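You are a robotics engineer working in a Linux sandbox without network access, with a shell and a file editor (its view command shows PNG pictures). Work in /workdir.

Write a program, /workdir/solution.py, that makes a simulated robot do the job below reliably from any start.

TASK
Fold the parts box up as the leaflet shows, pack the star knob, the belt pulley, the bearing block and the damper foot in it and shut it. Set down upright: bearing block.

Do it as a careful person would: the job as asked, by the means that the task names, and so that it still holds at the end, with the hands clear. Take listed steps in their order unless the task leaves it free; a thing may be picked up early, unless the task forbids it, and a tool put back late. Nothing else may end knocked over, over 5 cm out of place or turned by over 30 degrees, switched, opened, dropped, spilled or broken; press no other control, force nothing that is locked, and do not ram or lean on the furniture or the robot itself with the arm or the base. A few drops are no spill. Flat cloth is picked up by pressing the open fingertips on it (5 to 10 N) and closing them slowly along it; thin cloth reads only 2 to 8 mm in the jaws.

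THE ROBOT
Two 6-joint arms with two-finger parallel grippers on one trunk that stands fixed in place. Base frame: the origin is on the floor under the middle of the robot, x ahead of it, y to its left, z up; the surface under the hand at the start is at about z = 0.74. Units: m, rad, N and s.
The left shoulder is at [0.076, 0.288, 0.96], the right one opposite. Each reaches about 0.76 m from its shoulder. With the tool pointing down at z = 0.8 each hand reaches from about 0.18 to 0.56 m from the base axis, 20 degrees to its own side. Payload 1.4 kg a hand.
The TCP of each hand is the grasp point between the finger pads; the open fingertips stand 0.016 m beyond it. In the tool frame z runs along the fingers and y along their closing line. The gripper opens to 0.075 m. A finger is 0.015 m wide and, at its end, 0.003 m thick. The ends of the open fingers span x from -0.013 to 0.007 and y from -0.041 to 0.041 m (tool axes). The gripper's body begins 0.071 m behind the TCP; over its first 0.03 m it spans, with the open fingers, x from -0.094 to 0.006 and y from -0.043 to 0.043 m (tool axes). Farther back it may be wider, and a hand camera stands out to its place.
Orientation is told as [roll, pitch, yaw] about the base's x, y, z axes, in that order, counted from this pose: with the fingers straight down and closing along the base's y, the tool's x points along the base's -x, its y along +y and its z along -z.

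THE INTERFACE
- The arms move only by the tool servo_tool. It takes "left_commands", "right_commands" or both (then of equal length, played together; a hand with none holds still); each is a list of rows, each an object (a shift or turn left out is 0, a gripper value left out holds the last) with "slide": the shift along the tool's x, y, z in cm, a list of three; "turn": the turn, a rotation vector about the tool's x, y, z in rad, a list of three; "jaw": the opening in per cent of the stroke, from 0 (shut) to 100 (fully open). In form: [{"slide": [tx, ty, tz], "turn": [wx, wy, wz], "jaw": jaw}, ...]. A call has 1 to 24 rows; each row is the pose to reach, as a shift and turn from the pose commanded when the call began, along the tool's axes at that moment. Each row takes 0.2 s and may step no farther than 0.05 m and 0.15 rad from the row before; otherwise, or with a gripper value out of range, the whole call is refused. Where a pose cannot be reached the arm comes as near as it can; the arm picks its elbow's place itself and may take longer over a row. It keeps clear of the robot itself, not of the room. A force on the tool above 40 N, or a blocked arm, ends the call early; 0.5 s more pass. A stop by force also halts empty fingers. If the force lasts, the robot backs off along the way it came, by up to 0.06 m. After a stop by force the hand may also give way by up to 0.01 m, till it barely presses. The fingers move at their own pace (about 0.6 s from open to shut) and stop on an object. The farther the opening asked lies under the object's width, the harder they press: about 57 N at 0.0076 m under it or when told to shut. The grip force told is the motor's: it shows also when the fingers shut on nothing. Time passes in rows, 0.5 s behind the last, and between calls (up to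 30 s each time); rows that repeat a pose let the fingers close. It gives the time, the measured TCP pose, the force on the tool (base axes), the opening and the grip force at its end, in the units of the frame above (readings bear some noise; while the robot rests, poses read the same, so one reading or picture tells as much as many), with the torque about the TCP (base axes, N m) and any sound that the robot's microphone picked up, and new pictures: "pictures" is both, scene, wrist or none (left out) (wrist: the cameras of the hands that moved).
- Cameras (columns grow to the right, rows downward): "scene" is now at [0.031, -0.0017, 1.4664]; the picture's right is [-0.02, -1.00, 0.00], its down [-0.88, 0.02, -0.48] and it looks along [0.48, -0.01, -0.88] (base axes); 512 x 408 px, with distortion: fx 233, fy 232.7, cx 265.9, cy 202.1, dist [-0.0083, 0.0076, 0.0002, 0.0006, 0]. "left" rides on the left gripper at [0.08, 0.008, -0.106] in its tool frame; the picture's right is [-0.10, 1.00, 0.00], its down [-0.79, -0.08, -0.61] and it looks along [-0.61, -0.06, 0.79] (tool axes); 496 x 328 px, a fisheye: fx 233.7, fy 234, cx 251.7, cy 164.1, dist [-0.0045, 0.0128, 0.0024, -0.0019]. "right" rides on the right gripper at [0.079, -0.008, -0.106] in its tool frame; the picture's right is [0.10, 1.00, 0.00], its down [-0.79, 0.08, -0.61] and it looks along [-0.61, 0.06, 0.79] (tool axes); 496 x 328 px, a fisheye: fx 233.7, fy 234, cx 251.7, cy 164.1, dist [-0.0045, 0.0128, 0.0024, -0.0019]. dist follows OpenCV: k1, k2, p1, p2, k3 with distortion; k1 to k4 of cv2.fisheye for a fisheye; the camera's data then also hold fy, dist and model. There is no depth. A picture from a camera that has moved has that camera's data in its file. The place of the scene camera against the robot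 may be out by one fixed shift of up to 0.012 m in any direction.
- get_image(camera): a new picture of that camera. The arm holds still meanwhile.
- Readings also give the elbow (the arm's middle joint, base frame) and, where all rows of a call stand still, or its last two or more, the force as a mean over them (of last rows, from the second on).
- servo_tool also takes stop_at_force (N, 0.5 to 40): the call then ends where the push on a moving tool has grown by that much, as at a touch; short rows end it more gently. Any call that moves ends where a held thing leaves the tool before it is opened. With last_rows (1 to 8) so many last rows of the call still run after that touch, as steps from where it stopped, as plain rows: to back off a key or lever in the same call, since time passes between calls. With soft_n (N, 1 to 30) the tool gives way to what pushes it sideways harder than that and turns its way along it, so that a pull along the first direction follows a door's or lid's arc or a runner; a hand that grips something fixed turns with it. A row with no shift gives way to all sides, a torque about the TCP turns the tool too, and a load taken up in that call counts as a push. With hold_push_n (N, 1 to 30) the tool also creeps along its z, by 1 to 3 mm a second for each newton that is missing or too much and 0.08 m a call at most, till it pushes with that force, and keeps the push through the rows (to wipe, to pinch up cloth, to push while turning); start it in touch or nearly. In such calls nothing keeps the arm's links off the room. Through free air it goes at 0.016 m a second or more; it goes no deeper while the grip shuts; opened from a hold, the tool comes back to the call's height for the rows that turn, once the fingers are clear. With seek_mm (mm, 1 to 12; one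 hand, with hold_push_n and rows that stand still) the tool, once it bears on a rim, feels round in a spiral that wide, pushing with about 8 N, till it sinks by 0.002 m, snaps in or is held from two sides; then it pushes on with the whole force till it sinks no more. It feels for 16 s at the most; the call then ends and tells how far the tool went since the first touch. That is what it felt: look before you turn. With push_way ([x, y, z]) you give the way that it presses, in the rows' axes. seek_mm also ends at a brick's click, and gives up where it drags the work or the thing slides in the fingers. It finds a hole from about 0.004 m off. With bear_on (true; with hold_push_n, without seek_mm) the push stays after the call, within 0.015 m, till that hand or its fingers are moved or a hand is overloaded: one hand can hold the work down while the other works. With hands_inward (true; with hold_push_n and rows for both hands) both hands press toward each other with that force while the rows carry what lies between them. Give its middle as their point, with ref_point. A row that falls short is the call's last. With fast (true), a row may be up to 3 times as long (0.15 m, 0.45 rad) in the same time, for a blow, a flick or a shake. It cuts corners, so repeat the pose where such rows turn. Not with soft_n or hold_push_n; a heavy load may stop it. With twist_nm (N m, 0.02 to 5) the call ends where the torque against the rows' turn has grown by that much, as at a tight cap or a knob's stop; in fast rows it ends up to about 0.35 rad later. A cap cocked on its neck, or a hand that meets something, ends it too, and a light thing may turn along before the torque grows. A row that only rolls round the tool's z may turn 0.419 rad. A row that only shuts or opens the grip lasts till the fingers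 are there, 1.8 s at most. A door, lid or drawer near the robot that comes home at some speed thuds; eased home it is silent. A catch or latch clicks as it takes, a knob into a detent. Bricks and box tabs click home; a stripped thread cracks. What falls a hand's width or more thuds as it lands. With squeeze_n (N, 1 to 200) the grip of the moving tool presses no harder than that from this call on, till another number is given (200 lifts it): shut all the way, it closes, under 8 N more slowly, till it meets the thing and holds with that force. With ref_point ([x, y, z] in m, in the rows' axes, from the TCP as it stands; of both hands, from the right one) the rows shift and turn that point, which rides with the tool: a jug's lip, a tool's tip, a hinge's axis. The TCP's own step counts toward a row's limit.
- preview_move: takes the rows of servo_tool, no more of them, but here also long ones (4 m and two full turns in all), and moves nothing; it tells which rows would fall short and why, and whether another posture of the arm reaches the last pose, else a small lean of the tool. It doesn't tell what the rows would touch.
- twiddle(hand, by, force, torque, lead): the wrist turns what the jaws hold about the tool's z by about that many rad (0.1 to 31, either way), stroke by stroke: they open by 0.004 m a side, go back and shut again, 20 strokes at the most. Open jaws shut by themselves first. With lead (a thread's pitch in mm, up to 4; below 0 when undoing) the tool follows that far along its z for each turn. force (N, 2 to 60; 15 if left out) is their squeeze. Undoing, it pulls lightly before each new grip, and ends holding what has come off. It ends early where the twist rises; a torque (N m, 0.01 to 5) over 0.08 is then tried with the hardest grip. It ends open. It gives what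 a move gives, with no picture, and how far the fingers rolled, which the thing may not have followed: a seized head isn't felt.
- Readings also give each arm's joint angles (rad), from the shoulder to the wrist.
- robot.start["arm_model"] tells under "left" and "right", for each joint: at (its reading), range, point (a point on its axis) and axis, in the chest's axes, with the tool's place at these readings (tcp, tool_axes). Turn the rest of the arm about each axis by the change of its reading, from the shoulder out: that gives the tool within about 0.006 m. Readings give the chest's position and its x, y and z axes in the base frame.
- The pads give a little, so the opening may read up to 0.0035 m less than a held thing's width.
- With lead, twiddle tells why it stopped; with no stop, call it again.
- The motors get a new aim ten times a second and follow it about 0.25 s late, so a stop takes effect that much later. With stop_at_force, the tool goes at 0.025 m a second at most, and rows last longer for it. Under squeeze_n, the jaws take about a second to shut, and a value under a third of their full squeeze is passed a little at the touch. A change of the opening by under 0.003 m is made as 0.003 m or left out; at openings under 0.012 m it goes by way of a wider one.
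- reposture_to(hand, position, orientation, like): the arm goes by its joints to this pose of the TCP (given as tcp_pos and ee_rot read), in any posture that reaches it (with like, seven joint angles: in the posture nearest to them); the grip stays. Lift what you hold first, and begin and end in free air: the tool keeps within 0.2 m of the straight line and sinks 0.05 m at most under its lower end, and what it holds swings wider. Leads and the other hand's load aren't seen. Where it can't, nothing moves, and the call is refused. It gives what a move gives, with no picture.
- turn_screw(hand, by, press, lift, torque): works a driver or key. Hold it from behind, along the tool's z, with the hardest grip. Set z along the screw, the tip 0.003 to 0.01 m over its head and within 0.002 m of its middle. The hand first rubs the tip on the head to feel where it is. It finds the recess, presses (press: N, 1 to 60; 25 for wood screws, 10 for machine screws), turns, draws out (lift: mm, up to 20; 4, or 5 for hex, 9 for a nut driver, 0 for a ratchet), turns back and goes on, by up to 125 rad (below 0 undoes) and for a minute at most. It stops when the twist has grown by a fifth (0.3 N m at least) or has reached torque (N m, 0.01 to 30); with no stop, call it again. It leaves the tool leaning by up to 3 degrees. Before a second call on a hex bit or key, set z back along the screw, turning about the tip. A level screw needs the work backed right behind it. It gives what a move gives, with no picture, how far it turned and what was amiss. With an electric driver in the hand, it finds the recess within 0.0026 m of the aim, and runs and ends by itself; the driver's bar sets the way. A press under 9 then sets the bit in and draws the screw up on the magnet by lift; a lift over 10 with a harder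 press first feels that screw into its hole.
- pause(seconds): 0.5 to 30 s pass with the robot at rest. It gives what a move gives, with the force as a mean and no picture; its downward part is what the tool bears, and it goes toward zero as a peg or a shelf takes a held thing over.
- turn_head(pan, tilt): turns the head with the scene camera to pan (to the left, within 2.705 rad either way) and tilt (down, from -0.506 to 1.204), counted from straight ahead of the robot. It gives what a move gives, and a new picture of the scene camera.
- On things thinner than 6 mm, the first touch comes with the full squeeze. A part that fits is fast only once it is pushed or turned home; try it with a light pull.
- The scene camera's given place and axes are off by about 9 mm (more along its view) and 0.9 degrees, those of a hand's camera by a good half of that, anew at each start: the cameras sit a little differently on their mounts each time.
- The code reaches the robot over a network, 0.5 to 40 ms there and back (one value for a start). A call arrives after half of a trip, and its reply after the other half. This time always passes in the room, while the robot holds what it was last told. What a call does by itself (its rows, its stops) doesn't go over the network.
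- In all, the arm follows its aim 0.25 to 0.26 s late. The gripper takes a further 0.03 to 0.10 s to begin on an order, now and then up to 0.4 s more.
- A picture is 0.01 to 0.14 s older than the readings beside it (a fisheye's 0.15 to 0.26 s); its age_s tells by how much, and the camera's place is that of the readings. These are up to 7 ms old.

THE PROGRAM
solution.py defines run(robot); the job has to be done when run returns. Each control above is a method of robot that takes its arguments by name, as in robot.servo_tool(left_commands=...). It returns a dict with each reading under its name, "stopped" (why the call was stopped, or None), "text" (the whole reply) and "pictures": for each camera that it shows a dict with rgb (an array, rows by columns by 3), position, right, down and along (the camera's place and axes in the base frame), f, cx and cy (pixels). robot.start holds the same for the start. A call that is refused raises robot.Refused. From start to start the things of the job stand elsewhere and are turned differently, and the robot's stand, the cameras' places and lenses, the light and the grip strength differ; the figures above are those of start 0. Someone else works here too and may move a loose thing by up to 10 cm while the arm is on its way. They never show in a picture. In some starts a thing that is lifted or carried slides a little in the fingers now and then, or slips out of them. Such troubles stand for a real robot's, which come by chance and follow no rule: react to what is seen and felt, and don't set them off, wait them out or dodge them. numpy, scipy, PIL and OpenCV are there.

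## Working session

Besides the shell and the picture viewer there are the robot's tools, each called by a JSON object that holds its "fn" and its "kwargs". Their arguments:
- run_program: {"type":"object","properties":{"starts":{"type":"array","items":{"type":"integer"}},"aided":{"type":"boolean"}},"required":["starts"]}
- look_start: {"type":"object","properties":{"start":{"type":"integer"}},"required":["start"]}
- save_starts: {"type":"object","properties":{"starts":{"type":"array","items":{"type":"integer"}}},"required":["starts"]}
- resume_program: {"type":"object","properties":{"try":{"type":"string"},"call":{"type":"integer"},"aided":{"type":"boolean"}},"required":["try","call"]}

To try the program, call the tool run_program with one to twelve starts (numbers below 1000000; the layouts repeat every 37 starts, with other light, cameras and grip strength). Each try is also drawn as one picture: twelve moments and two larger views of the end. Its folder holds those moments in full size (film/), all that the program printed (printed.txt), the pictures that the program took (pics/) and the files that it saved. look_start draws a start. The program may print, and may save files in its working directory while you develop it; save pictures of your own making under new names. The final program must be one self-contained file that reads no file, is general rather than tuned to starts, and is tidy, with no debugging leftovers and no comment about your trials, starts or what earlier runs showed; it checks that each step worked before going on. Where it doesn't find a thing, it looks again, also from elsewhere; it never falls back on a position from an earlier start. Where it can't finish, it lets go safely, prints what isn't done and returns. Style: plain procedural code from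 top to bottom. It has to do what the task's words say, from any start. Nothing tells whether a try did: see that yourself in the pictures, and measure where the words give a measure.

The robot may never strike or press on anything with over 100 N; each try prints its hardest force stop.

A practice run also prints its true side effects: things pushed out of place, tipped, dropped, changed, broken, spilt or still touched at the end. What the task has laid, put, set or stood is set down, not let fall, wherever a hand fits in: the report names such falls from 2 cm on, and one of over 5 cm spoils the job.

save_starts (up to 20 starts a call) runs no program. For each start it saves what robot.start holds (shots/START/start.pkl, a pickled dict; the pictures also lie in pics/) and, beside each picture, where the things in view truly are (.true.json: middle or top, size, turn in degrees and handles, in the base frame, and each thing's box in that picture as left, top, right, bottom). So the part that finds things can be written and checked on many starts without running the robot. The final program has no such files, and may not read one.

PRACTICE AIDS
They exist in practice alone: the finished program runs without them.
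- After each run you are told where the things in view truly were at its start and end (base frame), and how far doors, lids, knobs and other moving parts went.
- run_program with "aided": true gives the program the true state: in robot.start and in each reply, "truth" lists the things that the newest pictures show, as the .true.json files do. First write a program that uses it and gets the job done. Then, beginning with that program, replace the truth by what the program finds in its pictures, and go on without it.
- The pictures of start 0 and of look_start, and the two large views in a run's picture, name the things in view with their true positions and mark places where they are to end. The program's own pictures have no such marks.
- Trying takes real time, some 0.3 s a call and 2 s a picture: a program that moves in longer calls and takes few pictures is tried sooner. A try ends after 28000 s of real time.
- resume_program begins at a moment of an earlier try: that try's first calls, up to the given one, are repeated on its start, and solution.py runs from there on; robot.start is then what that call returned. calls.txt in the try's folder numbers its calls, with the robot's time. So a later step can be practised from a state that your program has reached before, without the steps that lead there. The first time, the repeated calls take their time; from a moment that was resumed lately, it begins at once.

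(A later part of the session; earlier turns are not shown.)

```bash
cd /workdir; cat src/70_pack.py
```

```text
# ---------------------------------------------------------------- the parts
# A part's place is x, y and the direction of its long side. It is seen as the union of a few convex bodies.

def rings(*sizes):
    return np.array([(radius * cos(a), radius * sin(a), z) for radius, z in sizes for a in range(0, 360, 20)])


def prism(*profile):
    return np.array([(x * s, y, z) for x, z in profile for s in (1, -1) for y in (13, -13)], float)


BLOCK, KNOB = 'bearing block', 'star knob'
PARTS = {BLOCK: (28, [prism((25, 0), (25, 7)), prism((14.5, 7), (14.5, 20), (7, 28))]),
         'damper foot': (41, [rings((21, 0), (21, 5), (14.5, 24))]),
         'belt pulley': (44, [rings((22, 0), (22, 22))]),
         KNOB: (42, [])}
FOOT = TABLE + 3.5
SPOTS = np.array([(x, y, 0) for y in (27, -25) for x in (-41, 41)], float)


def tints(pic):
    """The picture's colours, counted from those of the table."""
    red, yellow, light = colours(cv2.GaussianBlur(pic['rgb'].astype(np.float32), (0, 0), 0.7))
    wood = (abs(red - 0.25) < 0.2) & (abs(yellow - 0.42) < 0.28) & (light > 3.6)
    return [c - (np.median(c[wood]) if wood.any() else usual) for c, usual in ((red, 0.2), (yellow, 0.33), (light, 4.9))]


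def find_knob(pic, cam, near):
    """Look for the knob's brass dot inside its dark head. Gives how plainly it shows (0 to 1) and the knob's place."""
    X, Y = np.meshgrid(np.arange(S['edge'] - 30, 720, 1.5), np.arange(-400, 450, 1.5))
    uv = project(pic, cam, np.stack([X, Y, 0 * X + FOOT + 24], -1))
    _, yellow, light = [cv2.GaussianBlur(sample(c, uv), (0, 0), 1) for c in tints(pic)]

    def around(layer, radius):
        return np.array([np.roll(layer, (round(radius * cos(a) / 1.5), round(radius * sin(a) / 1.5)), (0, 1)) for a in range(0, 360, 30)])

    head = around(light, 11.5).max(0)
    signs = [(light - head) / 0.2, (yellow - around(yellow, 11.5).mean(0)) / 0.12, (around(light, 32).mean(0) - head) / 0.3, -head / 0.5]
    plain = np.min(signs, 0) * (1 if near is None else np.hypot(X - near[0], Y - near[1]) < 130)
    best = plain.argmax()
    dot = np.maximum(yellow + light - (yellow + light).flat[best] * 0.5 - (around(yellow, 11.5).mean(0) + head).flat[best] * 0.5, 0)
    dot = dot * (np.hypot(X - X.flat[best], Y - Y.flat[best]) < 8) + 1e-12
    return min(plain.flat[best], 1), vec(np.average(X, weights=dot), np.average(Y, weights=dot), 0)


def silhouette(name, pic, cam, place):
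    image = np.zeros(pic['rgb'].shape[:2], np.uint8)
    for body in PARTS[name][1]:
        uv = project(pic, cam, body @ rz(place[2]).T + [*place[:2], FOOT])
        cv2.fillConvexPoly(image, cv2.convexHull(np.round(uv * 16).astype(np.int32)), 1, shift=4)
    return image


def centroid(image):
    m = cv2.moments(image)
    return vec(m['m10'], m['m01']) / max(m['m00'], 1)


def fit_part(name, pic, cam, blob, place):
    """Shift the part until its silhouette is centred on a blob. Gives their overlap (0 to 1) and the place."""
    for _ in range(3):
        uv = project(pic, cam, vec(*place[:2], FOOT + 12) + np.eye(3)[[2, 0, 1]] * [1, 1, 0])
        step = np.linalg.lstsq((uv[1:] - uv[0]).T, centroid(blob) - centroid(silhouette(name, pic, cam, place)), rcond=None)[0]
        place = place + [*np.clip(step, -25, 25), 0]
    own = silhouette(name, pic, cam, place)
    return (own & blob).sum() / (own | blob).sum(), place


def find_part(name, pic, cam, near=None):
    """The blob of the part's colour that is most like it (within 0.13 m of near): their overlap and the part's place."""
    if name == KNOB:
        return find_knob(pic, cam, near)
    red, yellow, _ = tints(pic)
    mask = {BLOCK: (red < -0.42) & (yellow > -0.25), 'damper foot': (red > 0.3) & (yellow < 0.06), 'belt pulley': (red > 0.16) & (yellow > 0.12)}[name]
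    mask = cv2.morphologyEx(mask.astype(np.uint8), cv2.MORPH_OPEN, disc(3))
    labels = np.zeros(mask.shape, np.float32)
    for i, contour in enumerate(cv2.findContours(mask, cv2.RETR_EXTERNAL, cv2.CHAIN_APPROX_NONE)[0]):
        cv2.drawContours(labels, [contour], 0, i + 1, cv2.FILLED)
    top = sample(labels, project(pic, cam, np.stack([MAP_X, MAP_Y, 0 * MAP_X + FOOT + 14], -1)), cv2.INTER_NEAREST).astype(int)
    best = 0, None
    for i in np.nonzero(abs(np.bincount(top.ravel()) * CELL ** 2 - 2700) < 2200)[0]:
        xy, blob = vec(MAP_X[top == i].mean(), MAP_Y[top == i].mean()), (labels == i).astype(np.uint8)
        if S['edge'] - 30 < xy[0] < 720 and (near is None or norm(xy - near[:2]) < 130):
            fit = max((fit_part(name, pic, cam, blob, vec(*xy, yaw)) for yaw in range(0, 180 if name == BLOCK else 1, 15)), key=lambda f: f[0])
            if name == BLOCK:
                fit = max((fit_part(name, pic, cam, blob, fit[1] + [0, 0, more]) for more in range(-9, 10, 3)), key=lambda f: f[0])
            best = max(best, fit, key=lambda f: f[0])
    return best


def hand_picture(hand):
    """A picture of the hand's camera, and that camera's place in the base frame."""
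    settle(hand)
    view, = snap(hand)
    position, R = expected_camera(view, S['cal'][hand], (0, 0, 0))
    return view['pic'], (position + UP * TABLE, R)


def peek(hand, p):
    """The same from a given pose, with the other hand out of the way."""
    if norm(aim(OTHER[hand])[0] - parked(OTHER[hand])[0]) > 30:
        park(OTHER[hand])
    travel(110, **{hand: p})
    return hand_picture(hand)


def survey_parts():
    """Find the loose parts: with the head camera, and those hidden from it with a hand's."""
    def note(pic, cam):
        for name in PARTS:
            if name not in S['parts']:
                overlap, place = find_part(name, pic, cam)
                if overlap > (0.55 if name == KNOB else 0.45):
                    S['parts'][name] = place
                    S['tray'].append(place)
        return len(S['parts']) == len(PARTS)

    last, S['parts'] = S['parts'], {name: S['parts'][name] for name in S['packed']}
    park(*SIDE)
    for pan, tilt in (S['gaze'], (-0.25, 1.1)):
        pic = call('turn_head', pan=pan, tilt=tilt)['pictures']['scene']
        position, R = camera_of(pic)
        if note(pic, (position + S['gaze shift'], R)):
            return
    loose = [p for name, p in {**last, **S['parts']}.items() if name not in S['packed']]
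    points = [np.mean(loose, 0) - [30, 0, 0]] * bool(loose) + [S['places'][-1]] + [vec(x, S['taken'] - 70) for x in (260, 400, 540)]
    for point in points:
        choices = [(hand, holding(point, yaw, by, 150, 75)) for by in (0, -12, 15) for yaw in range(0, 360, 30) for hand in SIDE]
        if note(*peek(*max(choices, key=lambda c: min(room(c[0], [c[1]]), 0.4)))):
            return


# ---------------------------------------------------------------- packing
# The hand leans about its closing line only, and as much when it sets a part down as when it took it.

SHELL = np.vstack([grid(np.linspace(-94, 6, 8), np.linspace(-45, 45, 7), [-71]), grid(np.linspace(-94, 6, 6), [-55, 55], [-85, -110, -140]),
                   grid([-94, 6], np.linspace(-45, 45, 5), [-90, -115, -140]), grid([30, 65, 102], [-22, 0, 22], [-95, -115, -135])])
LEANS = (12, 20, 0, 28, 36, -12, -20)
CARRY = 59


def holding(xy, yaw, lean_by, up=0, opening=None):
    """The pose with the finger ends round a part that stands at xy."""
    R = rz(yaw) @ ry(-lean_by) @ DOWN
    return vec(*xy[:2], FOOT + 13.5 + up) - R @ vec(-1, 0, 11), R, opening, NO_LOAD


def clearance(p, others):
    """How far a hand stays from the box, from parts standing at the other places and from the things beside the tray."""
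    fingers = finger_points(p[2])[::5]
    points, spare = p[0] + np.vstack([fingers, SHELL]) @ p[1].T, np.r_[np.zeros(len(fingers)), np.full(len(SHELL), 12)]
    on_tray = 70 - norm(points[:, None, :2] - np.array(S['tray'])[:, :2]).min(1)
    (c, B), least = here(), np.max([points[:, 2] - TABLE - 65, on_map(S['clear'], points[None])[0], on_tray * 9], 0)
    for name, (R, t) in frames(S['folds']).items():
        if name != 'floor':
            outline, a = np.array(PANELS[name][3]), (points - c) @ (B @ R) - t @ R
            least = np.minimum(least, norm(a - np.clip(a, [*outline.min(0), 0], [*outline.max(0), 3])))
    for other in others:
        least = np.minimum(least, np.hypot(np.maximum(norm(points[:, :2] - other[:2]) - 23, 0), np.maximum(points[:, 2] - FOOT - 26, 0)))
    return (least - spare).min()


def best_turns(xy, yaws, opening, others):
    """For each hand and lean, the yaw that leaves most room for the arm and round the hand: {(hand, lean): (worth, yaw)}."""
    best = {}
    for lean_by in LEANS:
        for yaw in yaws:
            low, high = [holding(xy, yaw, lean_by, up, opening) for up in (2, CARRY + 10)]
            rooms = {hand: room(hand, [low, high]) for hand in SIDE}
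            if max(rooms.values()) > 0:
                free = clearance(low, others)
                for hand in SIDE:
                    worth = min(100 * rooms[hand], 5 * free, 35) + 0.1 * min(100 * rooms[hand], 60) + 0.2 * min(free, 15) - abs(lean_by - 12) / 6
                    best[hand, lean_by] = max(best.get((hand, lean_by), (-99, 0)), (worth, yaw))
    return best


def spot_places():
    c, B = here()
    return c + SPOTS @ B.T


def in_box(place):
    c, B = here()
    return (abs(B.T @ (place - c))[:2] < [72, 57]).all()


def plan_packing(waiting):
    """Give each waiting part a free spot. Gives for each: spot, hand, lean, yaw at the part, yaw at the spot, worth."""
    spots, every = spot_places(), range(0, 360, 15)
    free = [i for i in range(4) if i not in S['packed'].values()]
    puts = {i: best_turns(spots[i], every, 54, spots[list(S['packed'].values())]) for i in free}
    plans = {}
    for name in waiting:
        place, others = S['parts'][name], [p for other, p in S['parts'].items() if other != name]
        takes = best_turns(place, place[2] + vec(0, 180, 90, 270) if name == BLOCK else every, PARTS[name][0] + 20, others)
        for i in free:
            blocked = 100 * any(norm(p[:2] - spots[i][:2]) < 44 for p in others)
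            worths = {key: min(takes[key][0], puts[i][key][0]) * 0.7 ** S['tried'].count((name, *key)) - blocked for key in takes if key in puts[i]}
            plans[name, i] = max([(i, *key, takes[key][1], puts[i][key][1], worth) for key, worth in worths.items()] or [(i, 'right', 0, 0, 0, -999)],
                                 key=lambda plan: plan[-1])
    order = max(permutations(free, len(waiting)), key=lambda order: sorted(plans[pair][-1] for pair in zip(waiting, order)))
    return {name: plans[name, i] for name, i in zip(waiting, order)}


def take_part(name, waiting, plan):
    """Hover over a part until it is seen where the hand aims, then grip it. Gives the plan that was followed."""
    width = PARTS[name][0]
    for _ in range(5):
        plan = plan or plan_packing(waiting)[name]
        _, hand, lean_by, yaw, _, worth = plan
        if worth < 0:
            raise Trouble('the %s cannot be reached' % name)
        old = S['parts'][name]
        overlap, place = find_part(name, *peek(hand, holding(old, yaw, lean_by, CARRY + 10, width + 20)), old)
        if overlap < 0.4:
            raise Trouble('the %s was not seen' % name)
        S['parts'][name], turned = place, wrap(2 * (place[2] - old[2])) / 2
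        if norm(place[:2] - old[:2]) < 7 and abs(turned) < 10 and overlap > 0.7:
            break
        plan = None
    else:
        raise Trouble('the %s was not seen clearly' % name)
    go(hand, *[holding(place, yaw + turned, lean_by, up) for up in (40, 23)], step=15)
    overlap, seen = find_part(name, *hand_picture(hand), place)
    if overlap > 0.5 and norm(seen[:2] - place[:2]) > 8:
        raise Trouble('the %s has moved' % name)
    S['tried'].append((name, hand, lean_by))
    go(hand, *[holding(place, yaw + turned, lean_by, up, width + wider) for up, wider in ((6, 20), (6, 12), (6, 12), (0, 12))], stop_at_force=16)
    jaws(25, **{hand: 0})
    if abs(gap(hand) - width) > 7:
        raise Trouble('the %s is not between the fingers' % name)
    return plan


def pack_part(name, waiting, plan):
    i, hand, lean_by, _, yaw, _ = take_part(name, waiting, plan)
    goal, held = spot_places()[i], gap(hand)
    S['carrying'] = True
    try:
        go(hand, shifted((*aim(hand), None), (0, 0, CARRY)), step=15)
        travel(**{hand: holding(goal, yaw, lean_by, CARRY)})
        settle(hand)
        go(hand, holding(goal, yaw, lean_by, 10), step=12)
        settle(hand)
        go(hand, holding(goal, yaw, lean_by, -1.5), STAY, step=4)
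    finally:
        S['carrying'] = False
    if gap(hand) < held - 12:
        raise Trouble('the %s has slipped from the fingers' % name)
    jaws(25, **{hand: min(gap(hand) + 10, 56)})
    go(hand, holding(goal, yaw, lean_by, CARRY + 10), step=15)
    jaws(**{hand: 75})
    overlap, place = find_part(name, *hand_picture(hand), goal)
    if overlap < 0.35 or not in_box(place):
        raise Trouble('the %s is not seen in the box' % name)
    S['parts'][name], S['packed'][name] = place, i


def pack():
    S.update(parts={}, packed={}, tray=[], tried=[])
    survey_parts()
    for _ in range(10):
        waiting = [name for name in S['parts'] if name not in S['packed']]
        if len(S['packed']) == len(PARTS):
            return
        try:
            if not waiting:
                raise Trouble('a part was not found')
            plans = plan_packing(waiting)
            name = min(waiting, key=lambda name: (plans[name][-1] < 0, plans[name][-1]))
            pack_part(name, waiting, plans[name])
        except Trouble as trouble:
            print('packing: %s' % trouble)
            let_go()
            survey_parts()
    raise Trouble('not all parts are packed')
```

```bash
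cd /workdir; cat src/10_motion.py src/85_run.py src/90_dev.py
```

```text
import re
from itertools import permutations

import numpy as np
import cv2
from numpy.lib.stride_tricks import sliding_window_view
from scipy.ndimage import gaussian_filter1d, maximum_filter1d
from scipy.optimize import least_squares
from scipy.spatial.transform import Rotation as Rot

SIDE = {'left': 1, 'right': -1}
OTHER = {'left': 'right', 'right': 'left'}
SHOULDER = {'left': np.array([60.0, 300, 960]), 'right': np.array([60.0, -300, 960])}
TABLE = 740.0
DOWN = np.diag([-1.0, 1.0, -1.0])
LIMITS = np.array([[-2.583, 3.019], [-1.535, 2.059], [0.035, 3.054], [-1.535, 1.535], [0.035, 3.106], [-2.059, 2.059]])
STIFFNESS = np.array([270.0, 330, 280, 20, 22, 10])
FRICTION = np.radians([0.05, 0.2, 0.12, 0.25, 0.29, 0.29])
NO_LOAD = np.zeros(6)
STAY = (None, None, None, None)
S = {}


class Trouble(Exception):
    """A step could not be brought about."""


class Halted(Trouble):
    """The robot ended a move early."""


# ---------------------------------------------------------------- geometry

def vec(*a):
    return np.array(a, float)


def norm(v):
    return np.linalg.norm(v, axis=-1)


def unit(v):
    return np.asarray(v, float) / norm(v)[..., None]


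def grid(*axes):
    return np.stack(np.meshgrid(*axes), -1).reshape(-1, len(axes))


def sin(a):
    return np.sin(np.radians(a))


def cos(a):
    return np.cos(np.radians(a))


def wrap(a):
    return (a + 180) % 360 - 180


def rx(a):
    return np.array([[1, 0, 0], [0, cos(a), -sin(a)], [0, sin(a), cos(a)]])


def ry(a):
    return np.array([[cos(a), 0, sin(a)], [0, 1, 0], [-sin(a), 0, cos(a)]])


def rz(a):
    return np.array([[cos(a), -sin(a), 0], [sin(a), cos(a), 0], [0, 0, 1]])


def turn(v):
    return cv2.Rodrigues(np.asarray(v, float))[0]


def turn_of(R):
    return Rot.from_matrix(R).as_rotvec()


# ---------------------------------------------------------------- arms

def pose_for(hand, q):
    """Tool pose for joint angles (rad)."""
    s, d = SIDE[hand], np.degrees(q)
    base, pitch = rz(-s * d[0]), d[1] + d[2] + d[3]
    wrist = vec(20, 0, 0) + ry(d[1]) @ vec(0, 0, 264) + ry(d[1] + d[2]) @ vec(-60, 0, 245) + ry(pitch) @ vec(0, 0, 74)
    R = base @ ry(pitch) @ rx(s * (90 - d[4])) @ rz(-s * d[5])
    return SHOULDER[hand] + base @ wrist + R @ vec(44, 0, 166.3), R


def joints_for(hand, p, R):
    """Joint angles for a tool pose, and their least distance from a limit (below 0: out of reach)."""
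    s = SIDE[hand]
    w = p - R @ vec(44, 0, 166.3) - SHOULDER[hand]
    az = np.arctan2(w[1], w[0])
    L = rz(-np.degrees(az)) @ R
    z = L[:, 2]
    ph = np.arctan2(z[0], z[2]) % (2 * np.pi)
    a, b = np.hypot(w[0], w[1]) - 20 - 74 * np.sin(ph), w[2] - 74 * np.cos(ph)
    l1, l2, d = 264, np.hypot(245, 60), np.hypot(a, b)
    e = np.arccos(np.clip((d * d - l1 * l1 - l2 * l2) / (2 * l1 * l2), -1, 1))
    q2 = np.arctan2(a, b) - np.arctan2(l2 * np.sin(e), l1 + l2 * np.cos(e))
    q3 = e + np.arctan2(60, 245)
    x0 = vec(np.cos(ph), 0, -np.sin(ph))
    q = vec(-s * az, q2, q3, ph - q2 - q3, np.arccos(np.clip(-s * z[1], -1, 1)), s * np.arctan2(L[:, 1] @ x0, L[:, 0] @ x0))
    return q, min((q - LIMITS[:, 0]).min(), (LIMITS[:, 1] - q).min(), (l1 + l2 - d) / 170)


def true_pose(hand, q, cal):
    """Where the tool really is when the motors read q; cal holds joint offsets and a shift of the arm's foot."""
    p, R = pose_for(hand, q + np.radians(cal[:6]))
    return p + cal[6:9], R


def motor_joints(hand, p, R):
    """What the motors have to read so that the tool really is at p, R, and the least distance from a limit."""
    cal = S['cal'][hand]
    q, room = joints_for(hand, p - cal[6:9], R)
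    q = q - np.radians(cal[:6])
    return q, min((q - LIMITS[:, 0]).min(), (LIMITS[:, 1] - q).min(), room + 0.05)


def give(hand, q, load):
    """How far the soft joints yield when the tool exerts a load (force in N, torque about the TCP in N mm)."""
    if not load.any():
        return np.zeros(6)
    p, R = pose_for(hand, q)
    moved = [pose_for(hand, q + step) for step in np.eye(6) * 1e-4]
    return vec(*[np.r_[a - p, (A @ R.T)[[2, 0, 1], [1, 2, 0]]] @ load for a, A in moved]) * 10 / STIFFNESS


def call(name, **args):
    try:
        reply = getattr(S['robot'], name)(**args)
    except S['robot'].Refused as refusal:
        raise Halted('a move was refused: %s' % refusal)
    if 'left_tcp_pos' in reply:
        S['read'] = reply
    S['reply'] = reply
    S['heard'] += str(reply.get('heard') or '')
    return reply


def read_pose(hand):
    r = S['read']
    return vec(*r[hand + '_tcp_pos']) * 1000, Rot.from_euler('xyz', r[hand + '_ee_rot']).as_matrix() @ DOWN


def read_joints(hand):
    return joints_for(hand, *read_pose(hand))[0]


def where(hand):
    return true_pose(hand, read_joints(hand), S['cal'][hand])


def aim(hand):
    return true_pose(hand, S['aim'][hand], S['cal'][hand])


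def gap(hand):
    return S['read'][hand + '_finger_gap'] * 1000


def force(hand):
    return vec(*S['read'][hand + '_wrist_force'])


def rest_at(hand, q):
    S['aim'][hand], S['sent'][hand], S['load'][hand], S['trim'][hand] = q, pose_for(hand, q), np.zeros(6), np.zeros(6)


def begin(robot):
    S.clear()
    S.update(robot=robot, reply=robot.start, read=robot.start, views=[], places=[], folds={}, measured={}, fast=set(), heard='')
    S.update({key: {} for key in ('aim', 'sent', 'load', 'trim', 'lag', 'jaw', 'cal', 'tips')})
    for hand in SIDE:
        rest_at(hand, read_joints(hand))
        S['jaw'][hand], S['cal'][hand], S['tips'][hand], S['lag'][hand] = gap(hand), np.zeros(15), [], np.zeros(6)
    for hand in SIDE:
        anchor(hand)


def anchor(hand):
    """In free air: command the hand's aim outright, so that later shifts count from a known pose."""
    q = S['aim'][hand]
    p, R = pose_for(hand, q)
    call('reposture_to', hand=hand, position=(p / 1000).tolist(), orientation=Rot.from_matrix(R @ DOWN).as_euler('xyz').tolist())
    rest_at(hand, q)


def command(hand, p, R, opening, load):
    """The pose to send so that the tool, in spite of friction and softness, is at p, R and exerts the load."""
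    q = motor_joints(hand, p, R)[0]
    S['lag'][hand] = np.clip(S['lag'][hand] + q - S['aim'][hand], -FRICTION, FRICTION)
    S['aim'][hand], S['jaw'][hand], S['load'][hand] = q, opening, load
    return (*pose_for(hand, q + give(hand, q, load) + S['lag'][hand] + S['trim'][hand]), opening)


def move(left=None, right=None, step=30, **options):
    """Play lists of poses (position, rotation, opening, load; None: unchanged); pose i of both lists is reached together."""
    ways = {h: w for h, w in (('left', left), ('right', right)) if w}
    rows = {h: [] for h in ways}
    last = {h: (*aim(h), S['jaw'][h], S['load'][h]) for h in ways}
    for i in range(max(len(w) for w in ways.values())):
        goal = {h: [old if new is None else new for new, old in zip(w[min(i, len(w) - 1)], last[h])] for h, w in ways.items()}
        n = 1
        for h in ways:
            (p0, R0, _, f0), (p1, R1, _, f1) = last[h], goal[h]
            far, angle, load = norm(p1 - p0), norm(turn_of(R0.T @ R1)), norm(f1[:3] - f0[:3])
            n = max(n, int(np.ceil(max(far / step, (far + 5 * load) / 42, (angle + 0.015 * load) / 0.125) - 1e-3)))
        for h in ways:
            (p0, R0, j0, f0), (p1, R1, j1, f1) = last[h], goal[h]
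            w = turn_of(R0.T @ R1)
            rows[h] += [(p0 + (p1 - p0) * t, R0 @ turn(w * t), j0 + (j1 - j0) * t, f0 + (f1 - f0) * t) for t in np.arange(1, n + 1) / n]
        last = goal
    for first in range(0, len(next(iter(rows.values()))), 24):
        args = dict(options)
        for h in ways:
            p0, R0 = S['sent'][h]
            part = [command(h, *row) for row in rows[h][first:first + 24]]
            args[h + '_commands'] = [{'slide': (R0.T @ (p - p0) / 10).tolist(), 'turn': turn_of(R0.T @ R).tolist(),
                                      'jaw': float(np.clip(j / 0.75, 0, 100))} for p, R, j in part]
            S['sent'][h] = part[-1][:2]
        reply = call('servo_tool', **args)
        if reply['stopped'] or 'hand out of reach' in reply['text']:
            rest = {h: [(*aim(h), S['jaw'][h], S['load'][h])] for h in SIDE}
            for h in SIDE:
                if reply['stopped'] or h + ' hand out of reach' in reply['text']:
                    rest_at(h, read_joints(h))
            S['adrift'] = True
            let_slip = re.search(r'row (\d+).*left the tool', reply['stopped'] or '')
            if S.get('carrying') or not let_slip:
                raise Halted(reply['stopped'] or 'a pose was out of reach')
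            return move(**{**rest, **{h: rows[h][first + int(let_slip[1]) - 1:] or rows[h][-1:] for h in ways}}, step=step, **options)


def go(hand, *way, **options):
    move(**{hand: list(way)}, **options)


def settle(*hands, **options):
    """In free air: take out what the joints still lack of their aim."""
    for hand in hands:
        S['trim'][hand] = np.clip(S['trim'][hand] + S['aim'][hand] - read_joints(hand), -0.015, 0.015)
    move(**{hand: [STAY] for hand in hands}, **options)


# ---------------------------------------------------------------- the job

LOCKED = {'front': 89.5, 'rim': 90, 'inner': 90, 'left front ear': 90, 'right front ear': 90}
LID_FOLDS = ['back', 'left wing', 'right wing', 'flap']


def let_go():
    """Open whichever hand holds something, draw both back and up, and start afresh from where they then are."""
    for _ in range(3):
        for hand in SIDE:
            rest_at(hand, read_joints(hand))
        try:
            jaws(**{hand: min(gap(hand) + 18, 75) if S['read'][hand + '_grasp_force'] > 3 and gap(hand) > 1 else gap(hand) for hand in SIDE})
            backs = {hand: backed((*aim(hand), None), 20) for hand in SIDE if aim(hand)[0][2] < TABLE + 200}
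            if backs:
                move(**{hand: [p, (p[0] + unit(UP - p[1][:, 2]) * 55, None, None, None)] for hand, p in backs.items()}, step=15)
            break
        except Halted:
            continue
    for hand in SIDE:
        anchor(hand)


def bring_about(what, action, doubtful, done, will_do=None, tries=3):
    """Do a step and look at the folds that it moves; do it again while it has not worked."""
    for attempt in range(tries):
        if done():
            return
        try:
            action(attempt)
        except Trouble as trouble:
            print('%s: %s' % (what, trouble))
            let_go()
        if S['heard'].count('click') >= 2 and not S['fast']:
            S['folds'].update(LOCKED)
            S['fast'] = set(LOCKED)
        look(*[name for name in doubtful if name not in S['fast']])
    if not (will_do or done)():
        raise Trouble(what + ' did not come about')


def fold_sides():
    S['sights'] = ['creases']
    look()
    for s in (1, -1):
        name = HAND[s] + ' side'
        bring_about(name + "'s crease", lambda attempt: crease_side(s, attempt), [name], lambda: fold(name) > 8, tries=4)
    S['sights'] = ['sides']
    for s in (-1, 1):
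        name, ear = HAND[s] + ' side', HAND[s] + ' front ear'
        bring_about(name, lambda attempt: fold_side(s, attempt), [name, ear], lambda: fold(name) > 75, lambda: fold(name) > 70)
        S['folds'][HAND[s] + ' back ear'] = fold(ear)


def fold_front():
    def rolled():
        return fold('front') > 78 and fold('rim') + fold('inner') > 150

    S['sights'] = ['front']
    for s in (1, -1):
        side, name = HAND[s] + ' side', HAND[s] + ' front ear'
        bring_about(name, lambda attempt: fold_front_ear(s, attempt), [side, name], lambda: fold(name) > 74, lambda: fold(name) > 65)
    bring_about('front crease', crease_front, ['right side', 'left side', 'front'], lambda: fold('front') > 14)
    bring_about('front wall', roll_front, ['rim'], rolled)
    bring_about('tabs', seat_front, ['rim'], lambda: bool(S['fast']), rolled)


def fold_back():
    S['sights'] = ['body']
    for s in (-1, 1):
        name = HAND[s] + ' back ear'
        bring_about(name, lambda attempt: fold_back_ear(s, attempt), [name], lambda: fold(name) > 74, lambda: fold(name) > 65)
    bring_about('lid creases', fold_lid, LID_FOLDS, lambda: fold('back') > 25 and min(map(fold, LID_FOLDS[1:])) > 40, tries=2)


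def shut_box():
    def shut():
        return fold('back') + fold('lid') > 172 and min(map(fold, LID_FOLDS[1:])) > 65

    look()
    straighten(work_place('shut'))
    S['sights'] = ['creases', 'front']
    bring_about('shut lid', shut_lid, LID_FOLDS, shut)


def run(robot):
    steps = [('finding the blank', locate_blank), ('placing the blank', place_blank), ('the side walls', fold_sides), ('the front wall', fold_front),
             ('back wall and lid', fold_back), ('packing', pack), ('shutting', shut_box)]
    begin(robot)
    try:
        while steps:
            steps[0][1]()
            steps.pop(0)
        print('The box is folded, packed and shut.')
    except Trouble as trouble:
        print('Stopped, as %s. Not done: %s.' % (trouble, ', '.join(name for name, _ in steps)))
    try:
        if steps:
            let_go()
        park(*SIDE)
    except Trouble as trouble:
        print('The hands could not be drawn back: %s' % trouble)


# ---- dev only
import pickle
np.set_printoptions(precision=1, suppress=True, linewidth=170)
SHORT={'parts box '+k:v for k,v in {'right side':'RS','left side':'LS','right front ear':'RFE','left front ear':'LFE','right back ear':'RBE','left back ear':'LBE','front wall':'FW','wall top':'WT','inner wall':'IW','back wall':'BW','lid':'LID','lid flap':'FL','left lid wing':'LW','right lid wing':'RW'}.items()}
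MINE={'RS':'right side','LS':'left side','RFE':'right front ear','LFE':'left front ear','RBE':'right back ear','LBE':'left back ear','FW':'front','WT':'rim','IW':'inner','BW':'back','LID':'lid','FL':'flap','LW':'left wing','RW':'right wing'}
def T():
    return {t['name']:t for t in S['reply'].get('truth',[])}
def tb(Tr):
    b=Tr['parts box']; a=np.radians(b['yaw'])
    ys=[(np.arctan2(t['axis'][1],t['axis'][0])-a+np.pi/4)%(np.pi/2)-np.pi/4 for n,t in Tr.items() if SHORT.get(n) in('RS','LS','FW','BW','WT','IW')]
    return vec(b['centre'][0]*1000,b['centre'][1]*1000,np.degrees(a+(np.mean(ys) if ys else 0)))
def tf(Tr):
    return {MINE[v]:Tr[k]['now'] for k,v in SHORT.items() if k in Tr}
def ts(only=None):
    t=T(); b=t.get('parts box')
    s=f"[{b['centre'][0]*1000:.0f} {b['centre'][1]*1000:.0f} {b['yaw']:.0f}"+(f" z{b['centre'][2]*1000:.0f} t{b['tilt']}" if b['tilt'] else '')+'] ' if b else ''
    return s+' '.join(f"{v}{t[k]['now']:.0f}" for k,v in SHORT.items() if k in t and abs(t[k]['now'])>0.4 and (only is None or v in only))
def hs(h):
    p,R=where(h); a,A=aim(h); B=rz(S['places'][-1][2])
    return f"{h[0]} e{B.T@(p-a)} F{np.round(B.T@force(h)).astype(int)} g{gap(h):.0f}"
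def log(tag,*hands,only=None):
    print(tag,*[hs(h) for h in hands],ts(only),S['reply'].get('heard') or '')
```

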